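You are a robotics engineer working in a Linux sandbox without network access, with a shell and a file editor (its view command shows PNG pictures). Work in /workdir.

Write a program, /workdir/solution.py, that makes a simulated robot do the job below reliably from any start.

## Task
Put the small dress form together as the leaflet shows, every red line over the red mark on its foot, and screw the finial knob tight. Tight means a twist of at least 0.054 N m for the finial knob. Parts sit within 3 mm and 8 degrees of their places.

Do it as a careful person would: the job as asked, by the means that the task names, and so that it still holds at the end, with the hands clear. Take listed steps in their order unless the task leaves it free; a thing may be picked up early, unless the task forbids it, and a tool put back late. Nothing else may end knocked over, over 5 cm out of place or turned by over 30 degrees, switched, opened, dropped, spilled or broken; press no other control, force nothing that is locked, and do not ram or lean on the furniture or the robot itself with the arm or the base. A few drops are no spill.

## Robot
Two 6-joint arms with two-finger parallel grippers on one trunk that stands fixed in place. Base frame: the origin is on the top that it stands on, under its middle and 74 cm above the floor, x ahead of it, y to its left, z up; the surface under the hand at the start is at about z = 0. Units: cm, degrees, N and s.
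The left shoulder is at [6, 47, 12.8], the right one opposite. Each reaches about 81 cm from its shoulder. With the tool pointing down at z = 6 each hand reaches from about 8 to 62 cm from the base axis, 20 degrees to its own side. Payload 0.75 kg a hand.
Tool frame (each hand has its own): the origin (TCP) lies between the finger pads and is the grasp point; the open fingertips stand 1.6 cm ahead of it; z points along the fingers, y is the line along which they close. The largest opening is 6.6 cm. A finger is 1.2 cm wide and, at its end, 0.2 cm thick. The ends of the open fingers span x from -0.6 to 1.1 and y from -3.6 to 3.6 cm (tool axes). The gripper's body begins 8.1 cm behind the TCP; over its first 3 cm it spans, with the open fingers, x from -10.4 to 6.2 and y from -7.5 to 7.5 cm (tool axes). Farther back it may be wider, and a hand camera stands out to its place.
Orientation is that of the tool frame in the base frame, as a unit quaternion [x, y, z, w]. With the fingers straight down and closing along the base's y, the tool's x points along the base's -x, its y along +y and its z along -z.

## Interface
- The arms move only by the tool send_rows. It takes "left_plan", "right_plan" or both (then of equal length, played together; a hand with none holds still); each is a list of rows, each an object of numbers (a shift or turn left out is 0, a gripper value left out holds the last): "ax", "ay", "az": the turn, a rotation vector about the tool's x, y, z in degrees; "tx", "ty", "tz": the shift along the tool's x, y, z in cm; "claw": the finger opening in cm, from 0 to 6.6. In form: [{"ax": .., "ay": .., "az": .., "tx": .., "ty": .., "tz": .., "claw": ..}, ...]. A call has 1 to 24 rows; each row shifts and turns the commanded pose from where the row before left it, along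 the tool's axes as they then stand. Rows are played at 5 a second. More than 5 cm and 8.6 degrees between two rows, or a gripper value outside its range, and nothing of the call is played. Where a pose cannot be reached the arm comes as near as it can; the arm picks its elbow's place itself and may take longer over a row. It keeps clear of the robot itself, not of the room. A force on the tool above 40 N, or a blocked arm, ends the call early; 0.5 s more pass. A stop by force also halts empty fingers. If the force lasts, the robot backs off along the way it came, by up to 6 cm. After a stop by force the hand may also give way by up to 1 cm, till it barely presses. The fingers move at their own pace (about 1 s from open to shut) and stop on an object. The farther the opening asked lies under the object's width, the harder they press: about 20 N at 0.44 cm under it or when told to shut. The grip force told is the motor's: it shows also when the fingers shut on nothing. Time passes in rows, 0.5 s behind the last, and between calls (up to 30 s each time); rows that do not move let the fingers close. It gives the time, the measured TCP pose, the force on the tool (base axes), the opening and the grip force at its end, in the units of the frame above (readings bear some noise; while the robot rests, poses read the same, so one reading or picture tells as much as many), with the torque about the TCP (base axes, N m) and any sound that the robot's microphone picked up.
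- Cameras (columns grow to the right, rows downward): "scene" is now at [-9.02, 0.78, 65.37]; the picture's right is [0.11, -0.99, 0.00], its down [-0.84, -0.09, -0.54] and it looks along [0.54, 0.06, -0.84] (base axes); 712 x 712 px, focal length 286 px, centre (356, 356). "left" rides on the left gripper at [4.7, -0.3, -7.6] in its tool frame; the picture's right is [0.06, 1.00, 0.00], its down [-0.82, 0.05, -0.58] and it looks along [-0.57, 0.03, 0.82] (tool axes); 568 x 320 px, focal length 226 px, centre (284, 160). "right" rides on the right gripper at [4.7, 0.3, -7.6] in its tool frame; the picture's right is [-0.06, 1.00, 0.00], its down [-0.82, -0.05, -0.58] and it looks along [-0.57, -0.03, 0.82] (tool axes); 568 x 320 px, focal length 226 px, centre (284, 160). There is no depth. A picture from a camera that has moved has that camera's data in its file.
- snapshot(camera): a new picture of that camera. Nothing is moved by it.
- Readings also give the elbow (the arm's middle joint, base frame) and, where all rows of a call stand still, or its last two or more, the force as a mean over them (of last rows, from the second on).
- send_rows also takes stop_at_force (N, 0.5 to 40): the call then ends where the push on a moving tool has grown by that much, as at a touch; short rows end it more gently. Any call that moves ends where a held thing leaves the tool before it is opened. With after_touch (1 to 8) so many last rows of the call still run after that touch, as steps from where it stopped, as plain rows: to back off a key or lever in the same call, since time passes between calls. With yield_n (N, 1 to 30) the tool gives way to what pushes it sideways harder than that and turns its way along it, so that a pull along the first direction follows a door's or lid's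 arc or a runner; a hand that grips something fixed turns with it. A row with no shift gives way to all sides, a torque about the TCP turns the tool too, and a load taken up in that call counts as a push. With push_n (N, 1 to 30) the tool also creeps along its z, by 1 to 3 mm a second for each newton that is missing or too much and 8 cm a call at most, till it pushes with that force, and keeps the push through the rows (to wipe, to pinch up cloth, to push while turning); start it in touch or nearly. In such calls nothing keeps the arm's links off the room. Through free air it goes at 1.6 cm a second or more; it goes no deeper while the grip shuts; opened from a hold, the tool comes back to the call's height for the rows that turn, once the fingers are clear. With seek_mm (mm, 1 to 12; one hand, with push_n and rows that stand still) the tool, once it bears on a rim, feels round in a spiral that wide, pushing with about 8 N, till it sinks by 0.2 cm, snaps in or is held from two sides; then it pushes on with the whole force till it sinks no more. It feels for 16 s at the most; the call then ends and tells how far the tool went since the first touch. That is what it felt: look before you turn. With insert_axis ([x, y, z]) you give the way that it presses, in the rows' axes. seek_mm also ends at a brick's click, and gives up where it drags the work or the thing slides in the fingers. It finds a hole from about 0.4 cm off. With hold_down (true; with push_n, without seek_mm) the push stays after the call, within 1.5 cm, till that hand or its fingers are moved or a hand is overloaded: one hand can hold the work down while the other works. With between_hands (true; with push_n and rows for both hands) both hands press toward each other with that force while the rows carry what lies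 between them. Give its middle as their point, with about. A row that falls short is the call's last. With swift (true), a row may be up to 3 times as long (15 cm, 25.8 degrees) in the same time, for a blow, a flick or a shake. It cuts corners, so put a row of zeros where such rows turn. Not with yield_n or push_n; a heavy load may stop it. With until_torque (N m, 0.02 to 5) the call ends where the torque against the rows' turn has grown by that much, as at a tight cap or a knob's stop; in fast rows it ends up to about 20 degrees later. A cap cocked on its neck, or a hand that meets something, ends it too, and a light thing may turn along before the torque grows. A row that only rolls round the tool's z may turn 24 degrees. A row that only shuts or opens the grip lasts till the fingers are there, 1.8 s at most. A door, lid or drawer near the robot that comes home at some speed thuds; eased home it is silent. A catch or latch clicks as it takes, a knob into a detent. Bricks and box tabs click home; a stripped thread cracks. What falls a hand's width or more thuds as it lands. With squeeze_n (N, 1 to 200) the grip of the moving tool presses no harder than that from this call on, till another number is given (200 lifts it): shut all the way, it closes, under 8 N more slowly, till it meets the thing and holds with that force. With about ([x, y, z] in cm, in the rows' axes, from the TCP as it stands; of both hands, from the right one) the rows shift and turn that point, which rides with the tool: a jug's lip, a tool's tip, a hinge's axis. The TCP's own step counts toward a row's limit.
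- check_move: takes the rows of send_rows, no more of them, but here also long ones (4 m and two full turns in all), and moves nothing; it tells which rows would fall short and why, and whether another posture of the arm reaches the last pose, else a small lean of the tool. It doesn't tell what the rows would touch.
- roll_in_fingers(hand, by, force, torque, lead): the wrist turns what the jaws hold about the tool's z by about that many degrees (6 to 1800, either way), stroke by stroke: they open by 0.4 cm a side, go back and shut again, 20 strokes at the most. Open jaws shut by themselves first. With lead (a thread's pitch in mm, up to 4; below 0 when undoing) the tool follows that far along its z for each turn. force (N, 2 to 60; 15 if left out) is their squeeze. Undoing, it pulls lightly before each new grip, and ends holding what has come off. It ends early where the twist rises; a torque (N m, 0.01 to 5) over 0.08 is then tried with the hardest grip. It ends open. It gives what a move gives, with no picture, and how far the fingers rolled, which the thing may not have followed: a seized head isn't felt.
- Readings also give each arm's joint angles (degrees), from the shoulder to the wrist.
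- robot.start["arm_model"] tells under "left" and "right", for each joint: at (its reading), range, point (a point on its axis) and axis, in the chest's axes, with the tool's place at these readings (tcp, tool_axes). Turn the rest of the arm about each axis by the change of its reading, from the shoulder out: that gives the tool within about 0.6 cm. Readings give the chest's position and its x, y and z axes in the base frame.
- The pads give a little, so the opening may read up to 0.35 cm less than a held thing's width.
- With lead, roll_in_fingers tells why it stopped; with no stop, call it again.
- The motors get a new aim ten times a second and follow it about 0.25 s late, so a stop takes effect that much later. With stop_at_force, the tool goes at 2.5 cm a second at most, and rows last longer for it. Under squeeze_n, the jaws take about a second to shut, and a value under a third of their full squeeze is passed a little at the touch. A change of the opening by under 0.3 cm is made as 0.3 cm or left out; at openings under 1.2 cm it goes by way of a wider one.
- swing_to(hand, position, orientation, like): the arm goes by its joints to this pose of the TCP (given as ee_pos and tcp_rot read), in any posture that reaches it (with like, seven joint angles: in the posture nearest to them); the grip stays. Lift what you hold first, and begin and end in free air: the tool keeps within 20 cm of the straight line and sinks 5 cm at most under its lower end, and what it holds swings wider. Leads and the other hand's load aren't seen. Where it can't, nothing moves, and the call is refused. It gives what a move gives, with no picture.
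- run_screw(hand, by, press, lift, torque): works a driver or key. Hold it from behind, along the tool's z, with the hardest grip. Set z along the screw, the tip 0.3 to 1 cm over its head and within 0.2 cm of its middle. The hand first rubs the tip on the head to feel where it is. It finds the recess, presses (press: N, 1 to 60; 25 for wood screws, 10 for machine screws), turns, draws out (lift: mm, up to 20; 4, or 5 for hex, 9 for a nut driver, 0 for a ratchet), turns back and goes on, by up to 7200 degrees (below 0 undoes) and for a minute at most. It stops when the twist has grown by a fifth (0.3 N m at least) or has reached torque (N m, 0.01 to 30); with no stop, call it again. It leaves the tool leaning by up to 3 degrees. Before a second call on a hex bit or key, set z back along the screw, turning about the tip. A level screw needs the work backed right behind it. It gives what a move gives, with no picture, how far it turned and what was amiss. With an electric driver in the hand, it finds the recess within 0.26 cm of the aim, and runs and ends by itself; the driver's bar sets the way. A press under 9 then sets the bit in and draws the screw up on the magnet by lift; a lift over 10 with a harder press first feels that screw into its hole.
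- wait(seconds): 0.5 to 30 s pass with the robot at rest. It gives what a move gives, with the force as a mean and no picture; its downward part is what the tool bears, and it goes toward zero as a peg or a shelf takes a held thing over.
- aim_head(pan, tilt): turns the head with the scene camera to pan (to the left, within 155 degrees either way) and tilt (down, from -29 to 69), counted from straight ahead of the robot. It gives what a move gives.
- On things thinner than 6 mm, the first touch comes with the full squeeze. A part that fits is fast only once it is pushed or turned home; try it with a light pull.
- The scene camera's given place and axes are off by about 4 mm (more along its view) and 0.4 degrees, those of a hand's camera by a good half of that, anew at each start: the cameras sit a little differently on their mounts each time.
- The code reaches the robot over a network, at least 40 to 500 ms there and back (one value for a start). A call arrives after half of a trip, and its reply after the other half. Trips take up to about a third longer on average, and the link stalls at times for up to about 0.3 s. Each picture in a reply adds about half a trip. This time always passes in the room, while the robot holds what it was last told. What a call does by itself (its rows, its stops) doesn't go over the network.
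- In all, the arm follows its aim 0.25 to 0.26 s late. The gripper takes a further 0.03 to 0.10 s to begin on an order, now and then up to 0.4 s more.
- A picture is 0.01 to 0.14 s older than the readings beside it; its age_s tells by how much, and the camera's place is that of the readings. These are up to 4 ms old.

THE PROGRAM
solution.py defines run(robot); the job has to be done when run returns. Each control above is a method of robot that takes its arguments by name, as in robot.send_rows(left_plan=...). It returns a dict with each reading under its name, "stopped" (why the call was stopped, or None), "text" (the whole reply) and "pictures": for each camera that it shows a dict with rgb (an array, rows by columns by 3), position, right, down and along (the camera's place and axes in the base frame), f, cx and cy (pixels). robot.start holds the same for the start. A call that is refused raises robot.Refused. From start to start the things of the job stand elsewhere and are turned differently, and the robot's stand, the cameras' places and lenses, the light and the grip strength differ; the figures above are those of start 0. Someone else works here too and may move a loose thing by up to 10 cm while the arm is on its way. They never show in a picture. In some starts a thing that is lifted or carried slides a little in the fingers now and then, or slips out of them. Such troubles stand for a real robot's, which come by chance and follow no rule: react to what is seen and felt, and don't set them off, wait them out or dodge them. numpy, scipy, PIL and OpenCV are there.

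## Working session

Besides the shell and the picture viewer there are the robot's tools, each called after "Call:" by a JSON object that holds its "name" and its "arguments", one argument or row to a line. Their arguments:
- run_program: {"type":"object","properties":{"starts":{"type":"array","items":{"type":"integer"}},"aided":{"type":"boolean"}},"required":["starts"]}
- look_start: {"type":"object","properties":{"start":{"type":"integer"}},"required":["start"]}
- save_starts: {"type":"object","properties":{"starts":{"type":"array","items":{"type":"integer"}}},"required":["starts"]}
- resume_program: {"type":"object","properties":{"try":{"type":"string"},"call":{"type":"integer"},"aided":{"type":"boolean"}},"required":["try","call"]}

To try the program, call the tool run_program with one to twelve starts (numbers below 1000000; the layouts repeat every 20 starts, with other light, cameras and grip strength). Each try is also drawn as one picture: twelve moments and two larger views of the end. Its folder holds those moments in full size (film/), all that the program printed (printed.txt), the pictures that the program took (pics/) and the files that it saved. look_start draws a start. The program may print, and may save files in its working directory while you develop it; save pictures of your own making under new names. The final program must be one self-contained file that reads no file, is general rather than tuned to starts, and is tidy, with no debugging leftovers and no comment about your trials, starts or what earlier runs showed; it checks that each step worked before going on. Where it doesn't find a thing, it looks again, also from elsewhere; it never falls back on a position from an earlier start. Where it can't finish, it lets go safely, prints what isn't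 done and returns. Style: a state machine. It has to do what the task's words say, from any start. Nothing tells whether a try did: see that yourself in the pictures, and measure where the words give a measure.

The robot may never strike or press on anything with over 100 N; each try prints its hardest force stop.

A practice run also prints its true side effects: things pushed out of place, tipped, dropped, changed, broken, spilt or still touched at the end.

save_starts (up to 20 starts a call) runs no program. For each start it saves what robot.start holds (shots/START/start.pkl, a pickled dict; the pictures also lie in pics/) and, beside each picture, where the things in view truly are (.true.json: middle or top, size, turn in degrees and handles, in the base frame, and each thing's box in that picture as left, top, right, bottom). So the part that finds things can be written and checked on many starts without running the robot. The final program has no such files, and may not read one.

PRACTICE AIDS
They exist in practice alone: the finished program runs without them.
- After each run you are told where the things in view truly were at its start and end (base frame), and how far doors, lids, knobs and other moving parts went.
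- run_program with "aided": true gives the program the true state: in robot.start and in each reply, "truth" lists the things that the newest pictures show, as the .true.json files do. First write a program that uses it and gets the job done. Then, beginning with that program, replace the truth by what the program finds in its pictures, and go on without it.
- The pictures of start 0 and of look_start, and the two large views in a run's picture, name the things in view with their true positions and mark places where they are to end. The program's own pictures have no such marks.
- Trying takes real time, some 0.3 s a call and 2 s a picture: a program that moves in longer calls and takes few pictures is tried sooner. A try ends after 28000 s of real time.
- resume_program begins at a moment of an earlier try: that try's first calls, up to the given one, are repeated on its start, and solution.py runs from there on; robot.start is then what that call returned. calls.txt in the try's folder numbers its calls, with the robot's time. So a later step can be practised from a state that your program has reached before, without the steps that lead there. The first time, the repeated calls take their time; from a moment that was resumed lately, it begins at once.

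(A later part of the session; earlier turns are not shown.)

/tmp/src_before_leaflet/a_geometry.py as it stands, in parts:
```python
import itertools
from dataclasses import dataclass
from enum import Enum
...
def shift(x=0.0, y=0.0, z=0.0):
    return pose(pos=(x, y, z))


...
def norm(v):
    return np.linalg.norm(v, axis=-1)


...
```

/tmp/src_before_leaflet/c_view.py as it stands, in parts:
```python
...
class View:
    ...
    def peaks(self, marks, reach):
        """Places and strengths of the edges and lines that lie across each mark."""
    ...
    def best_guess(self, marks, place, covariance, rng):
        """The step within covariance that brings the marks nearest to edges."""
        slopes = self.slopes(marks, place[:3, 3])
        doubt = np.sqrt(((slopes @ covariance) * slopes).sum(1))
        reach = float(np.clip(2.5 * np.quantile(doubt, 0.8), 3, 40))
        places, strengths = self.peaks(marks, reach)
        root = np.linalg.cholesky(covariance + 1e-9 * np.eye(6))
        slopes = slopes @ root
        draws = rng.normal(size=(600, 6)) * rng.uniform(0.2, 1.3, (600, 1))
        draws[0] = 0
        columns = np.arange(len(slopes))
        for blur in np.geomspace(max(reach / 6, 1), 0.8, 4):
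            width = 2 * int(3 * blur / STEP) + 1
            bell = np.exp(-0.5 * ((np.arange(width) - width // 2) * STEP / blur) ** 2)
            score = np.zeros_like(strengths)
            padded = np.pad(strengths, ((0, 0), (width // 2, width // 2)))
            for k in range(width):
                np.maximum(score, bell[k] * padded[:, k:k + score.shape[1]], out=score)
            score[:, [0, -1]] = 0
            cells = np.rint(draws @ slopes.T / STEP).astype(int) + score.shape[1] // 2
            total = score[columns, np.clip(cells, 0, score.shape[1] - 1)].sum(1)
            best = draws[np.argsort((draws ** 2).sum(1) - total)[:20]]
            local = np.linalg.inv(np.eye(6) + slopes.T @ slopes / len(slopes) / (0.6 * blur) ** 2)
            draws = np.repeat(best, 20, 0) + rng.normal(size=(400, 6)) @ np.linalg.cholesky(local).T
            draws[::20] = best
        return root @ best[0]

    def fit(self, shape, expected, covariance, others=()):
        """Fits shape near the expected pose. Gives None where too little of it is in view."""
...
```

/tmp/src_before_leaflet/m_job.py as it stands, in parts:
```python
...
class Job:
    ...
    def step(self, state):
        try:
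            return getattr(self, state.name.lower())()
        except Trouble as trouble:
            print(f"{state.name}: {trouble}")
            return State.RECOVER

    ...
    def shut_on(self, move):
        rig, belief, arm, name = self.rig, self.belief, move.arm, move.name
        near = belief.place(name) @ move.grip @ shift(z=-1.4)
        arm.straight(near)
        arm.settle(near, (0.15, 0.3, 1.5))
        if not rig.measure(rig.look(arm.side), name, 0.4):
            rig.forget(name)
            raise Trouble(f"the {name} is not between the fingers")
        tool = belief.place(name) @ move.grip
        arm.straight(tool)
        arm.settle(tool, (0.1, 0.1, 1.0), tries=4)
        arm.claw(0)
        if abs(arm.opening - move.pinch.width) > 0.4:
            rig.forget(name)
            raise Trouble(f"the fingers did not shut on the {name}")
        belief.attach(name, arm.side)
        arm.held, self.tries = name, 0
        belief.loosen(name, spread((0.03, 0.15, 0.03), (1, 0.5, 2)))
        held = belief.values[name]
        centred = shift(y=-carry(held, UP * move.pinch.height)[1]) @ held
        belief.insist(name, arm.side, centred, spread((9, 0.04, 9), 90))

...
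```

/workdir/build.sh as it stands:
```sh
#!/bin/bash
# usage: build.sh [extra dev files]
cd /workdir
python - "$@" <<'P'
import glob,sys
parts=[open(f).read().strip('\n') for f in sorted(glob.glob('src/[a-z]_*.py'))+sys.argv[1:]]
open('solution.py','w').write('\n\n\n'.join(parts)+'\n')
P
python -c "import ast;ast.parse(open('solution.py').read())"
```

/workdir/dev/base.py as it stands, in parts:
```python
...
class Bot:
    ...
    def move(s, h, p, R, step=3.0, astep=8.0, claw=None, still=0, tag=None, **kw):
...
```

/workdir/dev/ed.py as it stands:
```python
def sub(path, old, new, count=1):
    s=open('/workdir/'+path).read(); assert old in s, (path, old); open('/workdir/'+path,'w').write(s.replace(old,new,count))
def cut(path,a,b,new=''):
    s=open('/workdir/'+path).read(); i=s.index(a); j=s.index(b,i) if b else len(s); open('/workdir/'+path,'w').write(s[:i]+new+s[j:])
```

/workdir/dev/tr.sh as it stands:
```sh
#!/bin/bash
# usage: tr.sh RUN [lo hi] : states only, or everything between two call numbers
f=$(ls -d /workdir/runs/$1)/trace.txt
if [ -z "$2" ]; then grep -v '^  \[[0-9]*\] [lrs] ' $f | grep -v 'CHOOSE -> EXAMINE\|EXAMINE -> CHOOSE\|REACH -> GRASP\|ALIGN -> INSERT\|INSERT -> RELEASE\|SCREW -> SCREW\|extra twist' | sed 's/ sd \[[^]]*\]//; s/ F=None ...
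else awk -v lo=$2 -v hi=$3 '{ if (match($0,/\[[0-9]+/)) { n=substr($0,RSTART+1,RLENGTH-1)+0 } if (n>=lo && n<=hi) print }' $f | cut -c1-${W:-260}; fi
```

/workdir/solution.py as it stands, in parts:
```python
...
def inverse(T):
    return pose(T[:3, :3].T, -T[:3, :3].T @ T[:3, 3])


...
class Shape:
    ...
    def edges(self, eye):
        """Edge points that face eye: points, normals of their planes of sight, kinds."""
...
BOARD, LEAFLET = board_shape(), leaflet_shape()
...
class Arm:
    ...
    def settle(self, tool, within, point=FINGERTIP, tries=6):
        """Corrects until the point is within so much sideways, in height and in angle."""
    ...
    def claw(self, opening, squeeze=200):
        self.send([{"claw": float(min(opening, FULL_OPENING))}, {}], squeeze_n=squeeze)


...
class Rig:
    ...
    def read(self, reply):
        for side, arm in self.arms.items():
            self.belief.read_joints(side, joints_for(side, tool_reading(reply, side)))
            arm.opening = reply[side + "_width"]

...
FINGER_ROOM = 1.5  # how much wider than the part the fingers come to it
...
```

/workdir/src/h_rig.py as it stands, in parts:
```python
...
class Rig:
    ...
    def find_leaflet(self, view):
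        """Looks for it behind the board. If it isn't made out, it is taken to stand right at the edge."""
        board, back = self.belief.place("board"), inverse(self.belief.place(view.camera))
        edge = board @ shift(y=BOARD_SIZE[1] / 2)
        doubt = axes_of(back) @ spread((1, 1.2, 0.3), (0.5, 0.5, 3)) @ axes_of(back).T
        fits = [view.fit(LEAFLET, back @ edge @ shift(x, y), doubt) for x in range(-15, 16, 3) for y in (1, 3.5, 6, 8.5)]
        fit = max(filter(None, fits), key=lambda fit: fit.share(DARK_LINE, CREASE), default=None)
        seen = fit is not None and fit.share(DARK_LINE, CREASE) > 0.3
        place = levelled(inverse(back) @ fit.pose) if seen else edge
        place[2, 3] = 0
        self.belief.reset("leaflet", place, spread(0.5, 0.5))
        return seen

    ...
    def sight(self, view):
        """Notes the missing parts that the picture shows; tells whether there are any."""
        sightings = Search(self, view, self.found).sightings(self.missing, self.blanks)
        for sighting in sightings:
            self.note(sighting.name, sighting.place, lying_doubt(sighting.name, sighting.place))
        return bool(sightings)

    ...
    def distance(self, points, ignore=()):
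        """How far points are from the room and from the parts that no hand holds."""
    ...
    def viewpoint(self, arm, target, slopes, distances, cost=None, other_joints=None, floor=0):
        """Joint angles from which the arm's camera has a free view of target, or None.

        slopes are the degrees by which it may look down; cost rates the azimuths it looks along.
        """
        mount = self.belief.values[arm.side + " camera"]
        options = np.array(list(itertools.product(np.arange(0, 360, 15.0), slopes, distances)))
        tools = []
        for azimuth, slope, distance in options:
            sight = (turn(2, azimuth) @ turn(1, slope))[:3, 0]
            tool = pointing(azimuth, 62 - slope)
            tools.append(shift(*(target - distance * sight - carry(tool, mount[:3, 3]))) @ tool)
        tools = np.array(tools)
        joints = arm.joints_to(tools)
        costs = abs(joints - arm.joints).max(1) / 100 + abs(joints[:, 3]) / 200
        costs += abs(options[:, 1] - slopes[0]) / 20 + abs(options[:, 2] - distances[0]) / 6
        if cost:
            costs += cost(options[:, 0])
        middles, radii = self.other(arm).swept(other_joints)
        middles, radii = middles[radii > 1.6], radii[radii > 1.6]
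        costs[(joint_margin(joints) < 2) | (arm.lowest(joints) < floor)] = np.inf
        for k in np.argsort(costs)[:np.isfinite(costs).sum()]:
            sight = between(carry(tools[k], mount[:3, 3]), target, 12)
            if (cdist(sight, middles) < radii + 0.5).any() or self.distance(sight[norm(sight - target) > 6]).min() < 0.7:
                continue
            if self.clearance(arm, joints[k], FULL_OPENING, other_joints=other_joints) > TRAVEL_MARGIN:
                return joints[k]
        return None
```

```bash
cd /workdir && W=190 dev/tr.sh 027_start301 239 420 | head -60
```

```text
[241 465s] SURVEY -> CHOOSE  cpu 0.7
[241 465s] CHOOSE -> EXAMINE  cpu 0.0
  [243] r close-up hip share 0.74 lead 0.36 red 0.30 tilt 12
[243 471s] EXAMINE -> CHOOSE  cpu 0.4
[243 471s] CHOOSE -> REACH hip right way=0 fits=True from [ 54.18 -19.72] tilt 12 to [ 31.18 -15.84] tilt 0 hand tilt 13/15 cpu 0.0
  [246] r hip n=140 share=0.77 moved=[-0.46  0.28  0.39  0.57  0.39  0.68]
[246 478s] REACH -> GRASP  cpu 0.1
  [248] r hip n=129 share=0.76 moved=[0.01 0.01 0.04 0.02 0.1  0.08]
  [253] r hip n=85 share=0.77 moved=[0.02 0.02 0.06 0.49 0.19 0.13]
[253 486s] GRASP -> ALIGN hip w=1.12 inhand [ 0.05 -0.01  0.05] cpu 0.1
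  [259] r hip n=87 share=0.82 moved=[-0.02 -0.01  0.02 -0.11  0.32 -0.31]
  [260] l hem cage n=201 share=0.73 moved=[ 0.02 -0.05 -0.   -0.03  0.18  0.11]
  [260] l column n=98 share=0.84 moved=[ 0.03 -0.03 -0.01 -0.03  0.06 -0.67]
  [260] l hip n=151 share=0.77 moved=[ 0.01 -0.01  0.02 -0.34 -0.2  -0.08]
  [262] r hem cage not in view
  [262] r column not in view
  [262] r hip n=87 share=0.82 moved=[-0.   -0.   -0.    0.02  0.05  0.04]
  [263] l hem cage n=202 share=0.71 moved=[ 0.01 -0.05 -0.    0.1   0.12  0.05]
  [263] l column n=81 share=0.82 moved=[ 0.01 -0.01  0.01 -0.01  0.01 -0.02]
  [263] l hip n=184 share=0.83 moved=[-0.   -0.01 -0.08 -0.29  0.03 -0.01]
[263 512s] ALIGN -> INSERT hip astray [-0.02  0.04  1.52  0.46 -0.37 -0.85] sd [0.02 0.03 0.02 0.24 0.15 1.22] F=None true [31.1, -16.2, 13.2] yaw -158.0 tilt 1 cpu 0.6
  [267] l hem cage n=160 share=0.65 moved=[ 0.01 -0.06  0.02  0.12  0.1   0.09]
  [267] l column n=61 share=0.84 moved=[0.01 0.01 0.   0.01 0.   0.01]
  [267] l hip n=190 share=0.84 moved=[ 0.01 -0.02  0.01  0.2  -0.05  0.11]
[267 515s] INSERT -> RELEASE hip astray [-0.02 -0.02  0.08 -0.23  0.19 -0.78] sd [0.04 0.09 0.03 0.29 0.25 1.46] F=None true [31.1, -16.2, 11.8] yaw -158.0 tilt 0 cpu 0.1
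  [270] r hem cage not in view
  [270] r column not in view
  [270] r hip n=131 share=0.88 moved=[ 0.    0.01 -0.05  0.05  0.03 -0.79]
  [271] l hem cage n=158 share=0.68 moved=[ 0.   -0.   -0.02 -0.12  0.05  0.26]
  [271] l column n=63 share=0.86 moved=[ 0.    0.01  0.01  0.01  0.   -0.  ]
  [271] l hip n=207 share=0.77 moved=[-0.    0.02  0.01 -0.11 -0.03 -0.02]
[271 519s] RELEASE -> CHOOSE hip astray [-0.   -0.   -0.02  0.01 -0.01 -0.43] sd [0.02 0.02 0.01 0.15 0.14 1.22] F=None true [31.1, -16.2, 11.7] yaw -158.0 tilt 0 cpu 0.2
[271 519s] CHOOSE -> REACH waist left way=0 fits=False from [38.5  34.17] tilt 0 to [26.32  1.64] tilt 0 hand tilt 0/0 cpu 0.2
  [277] l waist n=178 share=0.81 moved=[ 0.   -0.03 -0.01 -0.19 -0.02 -0.38]
[277 536s] REACH -> GRASP  cpu 0.1
  [280] l waist n=178 share=0.81 moved=[-0.   -0.    0.01 -0.02 -0.    0.01]
  [284] l waist n=135 share=0.79 moved=[-0.01 -0.01  0.   -0.24 -0.05  0.16]
[284 544s] GRASP -> SET_DOWN waist w=1.1 inhand [-0.05  0.01 -0.09] cpu 0.1
  [287] send_rows -> stopped in row 8 (left hand): the held thing left the tool; the commanded pose is now the measured one | left joints allow a turn about the tool's z of: [80.0, -260.0] s
SET_DOWN: the left arm was stopped in row 8 (left hand): the held thing left the tool; the commanded pose is now the measured one
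[289 557s] RECOVER -> CHECK_FORM  cpu 0.0
  [295] r waist n=178 share=0.30 moved=[ 0.14 -0.14 -0.48 -1.15  3.21  8.28]
  [298] r waist n=157 share=0.12 moved=[ 0.03 -0.16 -0.83 -2.79 -0.73 -0.62]
  [300] r hip n=199 share=0.81 moved=[-0.02  0.01 -0.03  0.    0.07 -0.36]
  [303] r hip n=184 share=0.80 moved=[ 0.04 -0.06 -0.03  0.05  0.03  0.13]
[303 594s] CHECK_FORM -> SURVEY  cpu 0.5
[305 599s] SURVEY -> CHOOSE  cpu 0.5
[305 599s] CHOOSE -> EXAMINE  cpu 0.0
  [307] l close-up waist share 0.77 lead 0.27 red 0.00 tilt 0
[307 604s] EXAMINE -> CHOOSE  cpu 0.4
[307 604s] CHOOSE -> REACH waist right way=0 fits=True from [31.32  7.38] tilt 0 to [ 31.2  -15.88] tilt 0 hand tilt 15/15 cpu 0.0
  [312] r waist n=180 share=0.76 moved=[ 0.    0.03  0.01  0.17 -0.16 -0.1 ]
[312 617s] REACH -> GRASP  cpu 0.1
  [315] r waist n=164 share=0.86 moved=[ 0.03  0.   -0.03  0.12 -0.05  0.26]
  [321] r waist n=109 share=0.87 moved=[ 0.04  0.03 -0.04  0.18 -0.24 -0.25]
[321 627s] GRASP -> ALIGN waist w=1.1 inhand [-0.05  0.02  0.14] cpu 0.1
  [326] r waist n=114 share=0.79 moved=[-0.    0.01 -0.01  0.12  0.16 -0.18]
  [327] l hip n=207 share=0.81 moved=[ 0.    0.01 -0.    0.1   0.02  0.06]
  [327] l hem cage n=160 share=0.58 moved=[ 0.01 -0.01 -0.01 -0.08 -0.02  0.03]
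  [327] l waist n=162 share=0.70 moved=[ 0.02  0.03  0.02  0.26 -0.2  -0.01]
```

```bash
cd /workdir && for r in 026_start307 026_start309 026_start312; do echo == $r; grep -B12 -A14 "^GRASP: the" runs/$r/trace.txt | grep -v "^  \[.*\] [lr] .*share" | cut -c1-170; done; echo; grep -B14 "^TIGHTEN: the" runs/023_start252/trace.txt | cut -c1-150 | head -20
```

```text
== 026_start307
[379 679s] REACH -> GRASP  cpu 0.1
[385 686s] GRASP -> SET_DOWN bust w=1.1 inhand [-0.07  0.03 -0.15] cpu 0.1
[396 708s] SET_DOWN -> CHOOSE  cpu 0.4
[396 708s] CHOOSE -> REACH bust right way=0 fits=True from [24.18  5.02] tilt 0 to [ 26.42 -12.55] tilt 0 hand tilt 0/0 cpu 0.0
[403 725s] REACH -> GRASP  cpu 0.1
  [409] send_rows -> stopped in row 8 (right hand): the held thing left the tool; the commanded pose is now the measured one | right joints allow a turn about the tool's 
GRASP: the right arm was stopped in row 8 (right hand): the held thing left the tool; the commanded pose is now the measured one
[411 738s] RECOVER -> CHECK_FORM  cpu 0.0
[423 757s] CHECK_FORM -> SURVEY  cpu 0.4
[425 762s] SURVEY -> CHOOSE  cpu 0.5
[425 762s] CHOOSE -> EXAMINE  cpu 0.0
[427 767s] EXAMINE -> CHOOSE  cpu 0.4
[427 767s] CHOOSE -> REACH bust right way=0 fits=True from [23.87  5.29] tilt 0 to [ 26.43 -12.56] tilt 0 hand tilt 0/0 cpu 0.0
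[432 781s] REACH -> GRASP  cpu 0.1
== 026_start309
[412 761s] CHECK_FORM -> SURVEY  cpu 0.4
[415 768s] SURVEY -> CHOOSE  cpu 0.5
[415 768s]   LANDED bust [40.9, 14.6, 3.6] tilt 0 yaw -8.0
[415 768s] CHOOSE -> EXAMINE  cpu 0.0
[417 774s] EXAMINE -> CHOOSE  cpu 0.4
[417 774s] CHOOSE -> REACH bust left way=0 fits=True from [40.95 14.81] tilt 0 to [27.88 14.49] tilt 0 hand tilt 0/0 cpu 0.0
[420 781s] REACH -> GRASP  cpu 0.1
  [426] send_rows -> stopped in row 6 (left hand): the held thing left the tool; the commanded pose is now the measured one | left joints allow a turn about the tool's z 
GRASP: the left arm was stopped in row 6 (left hand): the held thing left the tool; the commanded pose is now the measured one
[428 794s] RECOVER -> CHECK_FORM  cpu 0.0
[440 818s] CHECK_FORM -> SURVEY  cpu 0.5
[443 826s] SURVEY -> CHOOSE  cpu 0.6
[443 826s] CHOOSE -> EXAMINE  cpu 0.0
[445 831s] EXAMINE -> CHOOSE  cpu 0.5
[445 831s] CHOOSE -> REACH bust left way=0 fits=True from [41.02 15.55] tilt 0 to [27.88 14.49] tilt 0 hand tilt 0/0 cpu 0.0
[448 839s] REACH -> GRASP  cpu 0.1
== 026_start312
[366 663s] REACH -> GRASP  cpu 0.1
[374 672s] GRASP -> SET_DOWN bust w=1.1 inhand [ 0.1 -0.   0. ] cpu 0.1
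[385 692s] SET_DOWN -> CHOOSE  cpu 0.4
[385 692s] CHOOSE -> REACH bust right way=0 fits=True from [25.08  2.76] tilt 0 to [ 26.64 -14.29] tilt 0 hand tilt 0/0 cpu 0.0
[392 709s] REACH -> GRASP  cpu 0.1
  [399] send_rows -> stopped in row 6 (right hand): the held thing left the tool; the commanded pose is now the measured one | right joints allow a turn about the tool's 
GRASP: the right arm was stopped in row 6 (right hand): the held thing left the tool; the commanded pose is now the measured one
[401 722s] RECOVER -> CHECK_FORM  cpu 0.0
[414 749s] CHECK_FORM -> SURVEY  cpu 0.4
[417 756s] SURVEY -> CHOOSE  cpu 0.5
[417 756s] CHOOSE -> EXAMINE  cpu 0.0
[419 761s] EXAMINE -> CHOOSE  cpu 0.4
[419 761s] CHOOSE -> REACH bust right way=0 fits=True from [25.04  2.76] tilt 0 to [ 26.64 -14.3 ] tilt 0 hand tilt 0/0 cpu 0.0
[424 774s] REACH -> GRASP  cpu 0.1

  [485] r knob n=165 share=0.75 moved=[ 0.03  0.02  0.06  0.   -0.12 -0.06]
[502 831s]   extra twist 0.049 at 59 w=2.55
[502 831s] SCREW -> TIGHTEN gap -0.02 free 0.030 twisted [ -6.6  -9.2 -14.5 -18.2 -20.7] true [-5, -8, -10, -15, -19, -24, -30, 173] cpu 0.3
  [505] l neck n=57 share=0.62 moved=[-0.   -0.02  0.01 -0.01  0.03  0.2 ]
  [505] l shoulder n=140 share=0.74 moved=[ 0.01  0.02 -0.    0.02 -0.01  0.54]
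  [505] l knob n=36 share=0.52 moved=[ 0.    0.02 -0.03  0.    0.09 -0.14]
  [506] r neck n=81 share=0.61 moved=[-0.03 -0.03  0.01 -0.    0.   -0.08]
  [506] r shoulder n=116 share=0.75 moved=[-0.07  0.    0.02  0.   -0.08 -0.19]
  [506] r knob n=163 share=0.71 moved=[-0.03 -0.01  0.03  0.46 -0.44 -0.35]
[520 857s]   extra twist 0.068 at 87 w=2.55
[525 863s]   extra twist 0.125 at 91 w=2.55
[530 870s]   extra twist 0.106 at 95 w=2.55
[535 877s]   extra twist 0.093 at 99 w=2.55
  [537] send_rows -> stopped in row 6 (right hand): the held thing left the tool; the commanded pose is now the measured one | right joints allow a tu
TIGHTEN: the right arm was stopped in row 6 (right hand): the held thing left the tool; the commanded pose is now the measured one
--
  [555] l shoulder n=148 share=0.72 moved=[-0.   -0.   -0.01  0.02 -0.02  3.09]
  [555] l knob n=74 share=0.74 moved=[ 0.01  0.02  0.01 -0.    0.17  0.51]
  [556] r neck n=62 share=0.62 moved=[ 0.04 -0.02 -0.01 -0.03  0.01 -0.23]
  [556] r shoulder n=137 share=0.71 moved=[ 0.02 -0.04  0.02 -0.01  0.04  0.26]
```

```bash
cd /workdir && python - <<'E'
import pickle
for run,n,s in (('026_start307',409,'right'),('026_start309',426,'left'),('026_start312',399,'right'),('023_start248',0,'left'),('024_start253',0,'right'),('024_start258',0,'right'),('025_start262',0,'left')):
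    log=pickle.load(open(f'runs/{run}/log.pkl','rb'))
    if not n: n=[i+1 for i,(c,k,r) in enumerate(log) if r.get('stopped')][0]
    print(run)
    for i in range(n-2,n+2):
        c,k,r=log[i-1]
        if s+'_width' in r: print('  ',i,c,len(k.get(s+'_plan',[])),r[s+'_width'],r[s+'_finger_force'],r[s+'_ee_pos'],r.get('sound'),(r.get('stopped') or '')[:30])
    print('  ',[l for l in open(f'runs/{run}/trace.txt') if 'CHOOSE -> REACH' in l and int(l[1:].split()[0])<n][-1][:70])
E
```

```text
026_start307
   407 send_rows 3 2.7 0.0 [24.25, 4.68, 6.7] None 
   408 send_rows 2 1.1 21.7 [24.21, 4.68, 6.69] None 
   409 send_rows 8 0.0 17.3 [24.24, 4.69, 9.69] None stopped in row 8 (right hand):
   410 wait 0 0.0 17.0 [24.24, 4.69, 9.67] None 
   [396 708s] CHOOSE -> REACH bust right way=0 fits=True from [24.18  5.0
026_start309
   424 send_rows 3 2.69 0.1 [41.31, 15.39, 7.25] None 
   425 send_rows 2 1.08 33.2 [41.35, 15.38, 7.31] None 
   426 send_rows 6 0.0 25.6 [41.31, 15.41, 10.38] None stopped in row 6 (left hand): 
   427 wait 0 0.0 25.5 [41.31, 15.41, 10.37] None 
   [417 774s] CHOOSE -> REACH bust left way=0 fits=True from [40.95 14.81
026_start312
   397 send_rows 3 2.7 0.0 [24.98, 2.92, 6.95] None 
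   398 send_rows 2 1.1 23.0 [25.03, 3.05, 7.4] None 
   399 send_rows 6 0.0 18.1 [25.04, 3.11, 10.37] None stopped in row 6 (right hand):
   400 wait 0 0.0 17.9 [25.04, 3.1, 10.35] None 
   [385 692s] CHOOSE -> REACH bust right way=0 fits=True from [25.08  2.7
023_start248
   143 send_rows 8 5.05 33.1 [27.26, 15.51, 12.49] None 
   144 send_rows 24 0.0 20.6 [27.49, 10.79, 12.91] None stopped in row 16 (left hand):
   145 wait 0 0.0 20.3 [27.49, 10.79, 12.91] None 
   [129 248s] CHOOSE -> REACH hem cage left way=0 fits=False from [26.67 
024_start253
   279 send_rows 8 1.08 29.7 [21.48, 6.0, 13.79] None 
   280 send_rows 24 0.0 23.5 [23.39, 1.06, 19.11] None stopped in row 17 (right hand)
   281 wait 0 0.0 23.7 [23.39, 1.05, 19.1] None 
   [263 438s] CHOOSE -> REACH bust right way=0 fits=True from [22.15  5.7
024_start258
   160 send_rows 8 1.09 32.9 [39.74, -15.94, 13.32] None 
   161 send_rows 20 0.0 25.5 [30.67, -8.29, 13.41] None stopped in row 11 (right hand)
   162 wait 0 0.0 26.1 [30.71, -8.31, 13.42] None 
   [147 283s] CHOOSE -> REACH hip right way=0 fits=False from [ 39.45 -15
025_start262
   242 send_rows 8 1.09 32.7 [50.02, 15.19, 13.86] None 
   243 send_rows 18 0.0 25.9 [31.31, 11.56, 25.93] None stopped in row 14 (left hand):
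   244 wait 0 0.0 25.5 [31.31, 11.55, 25.95] None 
   [230 492s] CHOOSE -> REACH bust left way=0 fits=True from [50.8  15.03
```

```bash
cd /workdir && python - <<'E'
import pickle,glob,numpy as np
rows=[]
for d in sorted(glob.glob('runs/02[3-6]_*')):
    log=pickle.load(open(d+'/log.pkl','rb'))
    for i,(c,k,r) in enumerate(log):
        for s in ('left','right'):
            p=k.get(s+'_plan')
            if p and p[0].get('claw')==0 and k.get('squeeze_n')==200 and 0.9<r[s+'_width']<1.3:
                b=[x[2] for x in log[:i] if s+'_ee_pos' in x[2]][-1]
                nx=log[i+1][2]
                rows.append((d[5:],i+1,*np.round(np.subtract(r[s+'_ee_pos'],b[s+'_ee_pos']),2),r[s+'_finger_force'],r[s+'_width'],bool(nx.get('stopped'))))
a=np.array([r[2:7] for r in rows]); print(len(a),np.quantile(a,[0,.05,.5,.95,1],axis=0).round(2))
for r in rows:
    if abs(r[4])>.2 or r[-1]: print(r)
log=pickle.load(open('runs/026_start312/log.pkl','rb'))
for i in range(392,400):
    c,k,r=log[i-1]
    print(i,c,r.get('right_ee_pos'),r.get('right_contact_force'),[ {a:round(b,2) for a,b in x.items()} for x in k.get('right_plan',[])][:1], len(k.get('right_plan',[])))
E
```

```text
226 [[-3.400e-01 -1.400e-01 -3.300e-01  2.050e+01  1.060e+00]
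 [-7.000e-02 -9.000e-02 -2.300e-01  2.145e+01  1.080e+00]
 [ 0.000e+00  0.000e+00 -3.000e-02  3.270e+01  1.090e+00]
 [ 6.000e-02  1.000e-01  1.200e-01  3.350e+01  1.180e+00]
 [ 2.400e-01  1.800e-01  4.500e-01  3.370e+01  1.200e+00]]
('023_start242', 62, np.float64(0.0), np.float64(0.02), np.float64(-0.33), 22.6, 1.1, False)
('023_start242', 176, np.float64(0.01), np.float64(-0.13), np.float64(0.21), 22.9, 1.12, False)
('023_start248', 104, np.float64(0.01), np.float64(-0.01), np.float64(-0.23), 33.3, 1.08, False)
('023_start248', 213, np.float64(0.01), np.float64(0.04), np.float64(0.22), 33.1, 1.09, False)
('023_start250', 40, np.float64(-0.1), np.float64(0.0), np.float64(-0.26), 33.3, 1.18, False)
('023_start251', 240, np.float64(-0.04), np.float64(-0.02), np.float64(-0.23), 33.5, 1.09, False)
('023_start252', 161, np.float64(0.02), np.float64(0.13), np.float64(0.28), 29.8, 1.1, False)
('023_start252', 249, np.float64(-0.08), np.float64(0.05), np.float64(-0.27), 30.2, 1.1, False)
('024_start244', 136, np.float64(0.03), np.float64(-0.06), np.float64(-0.22), 32.9, 1.09, False)
('024_start255', 282, np.float64(0.02), np.float64(-0.04), np.float64(-0.23), 32.9, 1.09, False)
('024_start257', 226, np.float64(-0.07), np.float64(0.03), np.float64(-0.31), 33.0, 1.08, False)
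('024_start258', 193, np.float64(0.04), np.float64(-0.11), np.float64(0.34), 32.9, 1.09, False)
('024_start258', 346, np.float64(-0.02), np.float64(-0.02), np.float64(-0.22), 33.4, 1.09, False)
('024_start259', 51, np.float64(0.01), np.float64(-0.06), np.float64(-0.29), 31.8, 1.17, False)
('024_start272', 59, np.float64(0.01), np.float64(0.01), np.float64(-0.32), 30.3, 1.08, False)
('025_start263', 87, np.float64(0.03), np.float64(-0.09), np.float64(-0.23), 31.2, 1.19, False)
('025_start265', 156, np.float64(-0.06), np.float64(-0.06), np.float64(-0.27), 32.2, 1.1, False)
('026_start301', 217, np.float64(-0.08), np.float64(-0.05), np.float64(-0.22), 20.5, 1.12, False)
('026_start307', 123, np.float64(-0.06), np.float64(-0.02), np.float64(-0.26), 21.9, 1.1, False)
('026_start307', 383, np.float64(-0.11), np.float64(0.06), np.float64(-0.21), 21.4, 1.1, False)
('026_start307', 408, np.float64(-0.04), np.float64(0.0), np.float64(-0.01), 21.7, 1.1, True)
('026_start309', 117, np.float64(-0.07), np.float64(0.08), np.float64(-0.28), 33.0, 1.08, False)
('026_start309', 425, np.float64(0.04), np.float64(-0.01), np.float64(0.06), 33.2, 1.08, True)
('026_start312', 398, np.float64(0.05), np.float64(0.13), np.float64(0.45), 23.0, 1.1, True)
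392 snapshot None None [] 0
393 send_rows [25.01, 2.86, 8.11] [1.0, 1.5, 2.1] [{'tx': -0.09, 'ty': 0.41, 'tz': 0.76, 'ax': -0.88, 'ay': -0.42, 'az': 0.25}] 6
394 snapshot None None [] 0
395 send_rows [25.02, 2.87, 7.04] [1.0, 4.3, 1.8] [{'tx': -0.14, 'ty': -0.16, 'tz': -0.66, 'ax': 0.71, 'ay': 0.15, 'az': -0.11}] 6
396 send_rows [24.92, 2.76, 6.62] [-2.5, -5.9, 0.9] [{'tx': 0.02, 'ty': 0.05, 'tz': 0.28, 'ax': -0.25, 'ay': -0.15, 'az': 0.04}] 3
397 send_rows [24.98, 2.92, 6.95] [0.3, 1.3, -2.9] [{'tx': 0.14, 'ty': -0.12, 'tz': -0.72, 'ax': 0.74, 'ay': 0.36, 'az': 0.07}] 3
398 send_rows [25.03, 3.05, 7.4] [2.4, 7.0, 1.1] [{'claw': 0.0}] 2
399 send_rows [25.04, 3.11, 10.37] [1.9, 5.1, 1.6] [{'tx': -0.12, 'ty': -0.13, 'tz': -0.71, 'ax': 0.28, 'ay': 0.22, 'az': -0.12}] 6
```

```bash
cd /workdir && grep -h "inhand" runs/02[3-6]_*/trace.txt | python -c "
import sys,re,numpy as np
rows=[]
for l in sys.stdin:
    m=re.search(r'GRASP -> (\w+) (.*) w=([\d.]+) inhand \[(.*)\]',l)
    if m and m[1]!='SLIDE': rows.append((m[2],*map(float,m[4].split())))
for n in sorted({r[0] for r in rows}):
    a=np.array([r[1:] for r in rows if r[0]==n]); print(n,len(a),'x',np.quantile(a[:,0],[0,.5,1]).round(2),'z',np.quantile(a[:,2],[0,.1,.5,.9,1]).round(2))
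"
python - <<'E'
import pickle
for run,lo,hi,s in (('026_start307',404,440,'right'),('026_start309',421,456,'left')):
    log=pickle.load(open(f'runs/{run}/log.pkl','rb'))
    for i in range(lo,hi):
        c,k,r=log[i-1]; p=k.get(s+'_plan')
        if p and p[0].get('claw')==0:
            t=[x for j in range(i-6,i) for x in (log[j][2].get('truth') or []) if x['name'].startswith('bust')][-1]
            print(run,i,r[s+'_ee_pos'],r[s+'_tcp_rot'],r[s+'_width'],t['centre'],t['yaw'])
E
```

```text
bust 44 x [-0.11  0.    0.12] z [-0.3  -0.17 -0.04  0.07  0.27]
column 32 x [-0.28  0.04  0.19] z [-0.39 -0.22 -0.06  0.11  0.16]
hem cage 39 x [-0.19 -0.03  0.19] z [-0.37 -0.16 -0.03  0.09  0.15]
hip 41 x [-0.26  0.    0.21] z [-0.24 -0.19 -0.03  0.2   0.31]
knob 40 x [-0.19 -0.02  0.13] z [-0.37 -0.22 -0.08  0.04  0.1 ]
neck 52 x [-0.09  0.    0.1 ] z [-0.35 -0.16 -0.06  0.05  0.25]
shoulder 37 x [-0.14  0.    0.11] z [-0.26 -0.14 -0.05  0.02  0.19]
waist 44 x [-0.15 -0.    0.1 ] z [-0.26 -0.12 -0.    0.14  0.4 ]
026_start307 408 [24.21, 4.68, 6.69] [0.928, 0.373, 0.008, 0.017] 1.1 [24.4, 4.8, 3.6] 45.0
026_start307 437 [23.94, 4.98, 6.74] [0.925, 0.378, 0.012, 0.015] 1.1 [24.1, 5.1, 3.6] 45.0
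026_start309 425 [41.35, 15.38, 7.31] [0.044, 0.999, -0.007, -0.027] 1.08 [40.9, 14.6, 3.6] -8.0
026_start309 452 [41.28, 16.12, 7.04] [0.037, 0.999, -0.008, -0.028] 1.08 [40.9, 15.3, 3.6] -7.0
```

```bash
cd /workdir && python - <<'E'
exec(open('dev/ed.py').read())
sub('src/m_job.py','''        arm.settle(tool, (0.1, 0.1, 1.0), tries=4)
        arm.claw(0)
''','''        for attempt in range(3):
            if attempt:
                arm.claw(move.pinch.width + FINGER_ROOM)
            arm.settle(tool, (0.1, 0.1, 1.0), tries=4)
            arm.claw(0)
            short_by = (inverse(arm.tool) @ tool)[2, 3]
            if short_by < 0.22:
                break
''')
E
./build.sh; awk 'length>120{print FILENAME": "FNR": "length}' src/*.py; python -m pyflakes solution.py 2>&1 | head; python - <<'E'
import ast,re,collections
src=open('/workdir/solution.py').read(); tree=ast.parse(src)
words=collections.Counter(re.findall(r'[A-Za-z_]\w*',src))
for node in ast.walk(tree):
    if isinstance(node,(ast.FunctionDef,ast.ClassDef)) and words[node.name]<2: print('def',node.name)
    if isinstance(node,ast.Name) and isinstance(node.ctx,ast.Store) and words[node.id]<2: print('name',node.id)
    if isinstance(node,ast.Attribute) and isinstance(node.ctx,ast.Store) and words[node.attr]<2: print('attr',node.attr)
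    if isinstance(node,ast.FunctionDef):
        st={n.id for n in ast.walk(node) if isinstance(n,ast.Name) and isinstance(n.ctx,ast.Store)}|{a.arg for a in node.args.args}
        ld={n.id for n in ast.walk(node) if isinstance(n,ast.Name) and isinstance(n.ctx,ast.Load)}
        u=st-ld-{'_','self'}
        if u: print(node.name,u)
print(len(src.split('\n')))
E
```

```text
src/h_rig.py: 191: 121
src/h_rig.py: 348: 121
python3.13: No module named pyflakes
def __getitem__
best_guess {'places'}
def wake
def survey
def sweep
def examine
def check_form
def choose
def grasp
def hand_over
def read_socket
def align
def release
def screw
def tighten
def inspect
def straighten
def recover
def leave
2750
```

```bash
cd /workdir && python - <<'E'
exec(open('dev/ed.py').read())
sub('src/h_rig.py','''        fits = [view.fit(LEAFLET, back @ edge @ shift(x, y), doubt) for x in range(-15, 16, 3) for y in (1, 3.5, 6, 8.5)]
''','''        fits = [view.fit(LEAFLET, back @ edge @ shift(x, y), doubt)
                for x in range(-15, 16, 3) for y in (1, 3.5, 6, 8.5)]
''')
sub('src/h_rig.py','''            if (cdist(sight, middles) < radii + 0.5).any() or self.distance(sight[norm(sight - target) > 6]).min() < 0.7:
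                continue
''','''            far = sight[norm(sight - target) > 6]
            if (cdist(sight, middles) < radii + 0.5).any() or self.distance(far).min() < 0.7:
                continue
''')
sub('src/c_view.py','''        places, strengths = self.peaks(marks, reach)
        root''','''        strengths = self.peaks(marks, reach)[1]
        root''')
sub('src/m_job.py','''        except Trouble as trouble:
''','''        except (Trouble, ValueError, cv2.error) as trouble:  # the latter two: a fit or a plan with no solution
''')
sub('src/a_geometry.py','import itertools\n','''"""Puts the small dress form together and screws its finial knob tight.

The parts are found in the head's picture and measured with the hands' cameras, by fitting
their shapes to edges. One hand stacks them on the foot while the other watches the joint.
It then runs the knob down, tightens it by the wrist's torque, and turns the red lines over
the foot's mark. The state machine is the class Job at the end.
"""

import itertools
''')
E
./build.sh; awk 'length>120{print FILENAME": "FNR": "length}' src/*.py; for m in itertools dataclass Enum cached_property PchipInterpolator dijkstra cdist Rotation; do echo $m $(grep -c "$m" solution.py); done; grep -n "#" solution.py | grep -v -- "-----" | cut -c1-170
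```

```text
itertools 6
dataclass 8
Enum 2
cached_property 10
PchipInterpolator 2
dijkstra 2
cdist 6
Rotation 6
22:# Rigid poses (4 x 4 matrices, cm and degrees)
110:# Shapes: surfaces, edges and painted lines that a camera can be matched to
133:        self.pairs = np.zeros((0, 4, 3))  # neighbours on the surface: point, normal, point, normal
134:        self.lines = np.zeros((0, 3, 3))  # point, tangent, surface normal (0 for a wire)
294:# Matching a shape to a picture
297:STEP = 0.5  # pixels between the samples across an edge
300:BLUE = 0.17  # the least blueness of the board
339:    pose: np.ndarray  # of the shape, in the camera frame
340:    information: np.ndarray  # what the picture alone tells about that pose
341:    pull: np.ndarray  # the gradient that goes with the information
343:    support: np.ndarray  # from 0 to 1 for each mark
504:# Arm kinematics. Joints: waist, shoulder, elbow, forearm roll, wrist pitch, wrist roll
512:# Narrower than the joints' ranges: the arm stays bent and the wrist off its singularity.
584:# One Kalman filter over the arms' calibration, the cameras and all things
698:# The kit, the work board and the gripper
703:FINGERTIP = np.array([0.37, 0.0, 1.6])  # midway between the fingers' end edges
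708:FROM_ABOVE, FROM_FRONT, FROM_BELOW, FROM_BEHIND = 0, 90, 180, 270  # turns about a part's x axis
710:# Cuts through the torso: height, half width, depth in front, depth behind, swell of the bust.
853:    depth: float  # how far the fingertips go past it when they come straight at it
854:    sides: int  # at how many turns of the hand
855:    most_tilt: int  # from straight
857:    across: float = FINGERTIP[0]  # where it lies along the tool's x
867:    carrier: str  # the part whose peg or stud it goes on
868:    seat: float  # the height of its underside on that part
869:    symmetry: int = 1  # how many turns about its axis fit alike
870:    sink: float = PEG_HEIGHT  # how far it goes down over the peg
871:    mouth: float = 0.0  # the height of its socket's mouth
934:# Driving one arm
937:# Degrees by which a joint trails its command: friction, and sag for each cm of lever.
1121:# The robot in its room: readings, looks, free space
1153:        self.found = set()  # the parts whose places are known
1154:        self.rough = set()  # those of them that have only been seen from afar
1155:        self.blanks = []  # the spots at which a close look has shown no part
1156:        self.built = []  # the parts that are in their places
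1157:        self.aligned = set()  # the arms whose cameras have seen the grid
1208:    # Looking
1365:    # Free space
1477:# Finding loose parts by their silhouettes
1480:FINER = 4  # silhouettes are drawn at this many times the picture's scale
1482:ON_LEAFLET = 0.4  # the weight of a pixel that may be one of the leaflet's drawings
1483:PROPPED = spread((0.5, 0.5, 0.25), (6, 6, 9))  # the doubt of a part that does not lie flat
1489:    place: np.ndarray  # in the board's frame
1490:    score: float  # the pixels that speak for it, less those against it
1497:    start: np.ndarray  # the rough place that the fit began at
1719:# Planning: which hand takes a part how, and where to
1722:FINGER_ROOM = 1.5  # how much wider than the part the fingers come to it
1723:BACK_OFF = 3.5  # the straight last stretch to a grip
1724:HOVER = 1.5  # between peg and socket where the carrying ends
1725:EXTRA_MOVE = 2.5  # the cost of putting a part down and taking it up again
1726:SITE_ROOM = 12.5  # what the gripper needs beside the tall form
1733:    grip: np.ndarray  # the tool's pose in the part's frame
1736:    fits: bool  # whether it goes on the form, or else on the board
1983:# The job
1989:PEG_PLAY = 3.9  # degrees by which a part can turn on its peg, either way
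1990:TWIST = 0.13  # N m beyond free running: 0.054 is asked, and the reading includes the wrist's friction
1992:STROKE = 160  # the wrist turns the knob from minus this angle to plus it
1993:LIGHT_SQUEEZE = 8  # N; the fingers then slip round the knob before its thread is strained
1994:FIRM_SQUEEZE = 18  # N; the foot then turns on the board before the fingers slip
1995:MOST_SETBACKS = 8  # on the way to any one part's place
1996:MOST_MOVES = 25  # likewise
2000:SWEEP_SPOTS = [(x, y, 1) for x in (-12, -32, 12, 32) for y in (16, -10)]  # in the board's frame
2028:        except (Trouble, ValueError, cv2.error) as trouble:  # the latter two: a fit or a plan with no solution
2041:    # Getting about
2123:    # Handling
2231:    # States: finding the things
2336:    # States: moving the parts
2577:    # States: the knob and the red lines
2717:    # States: mishaps and the end
```

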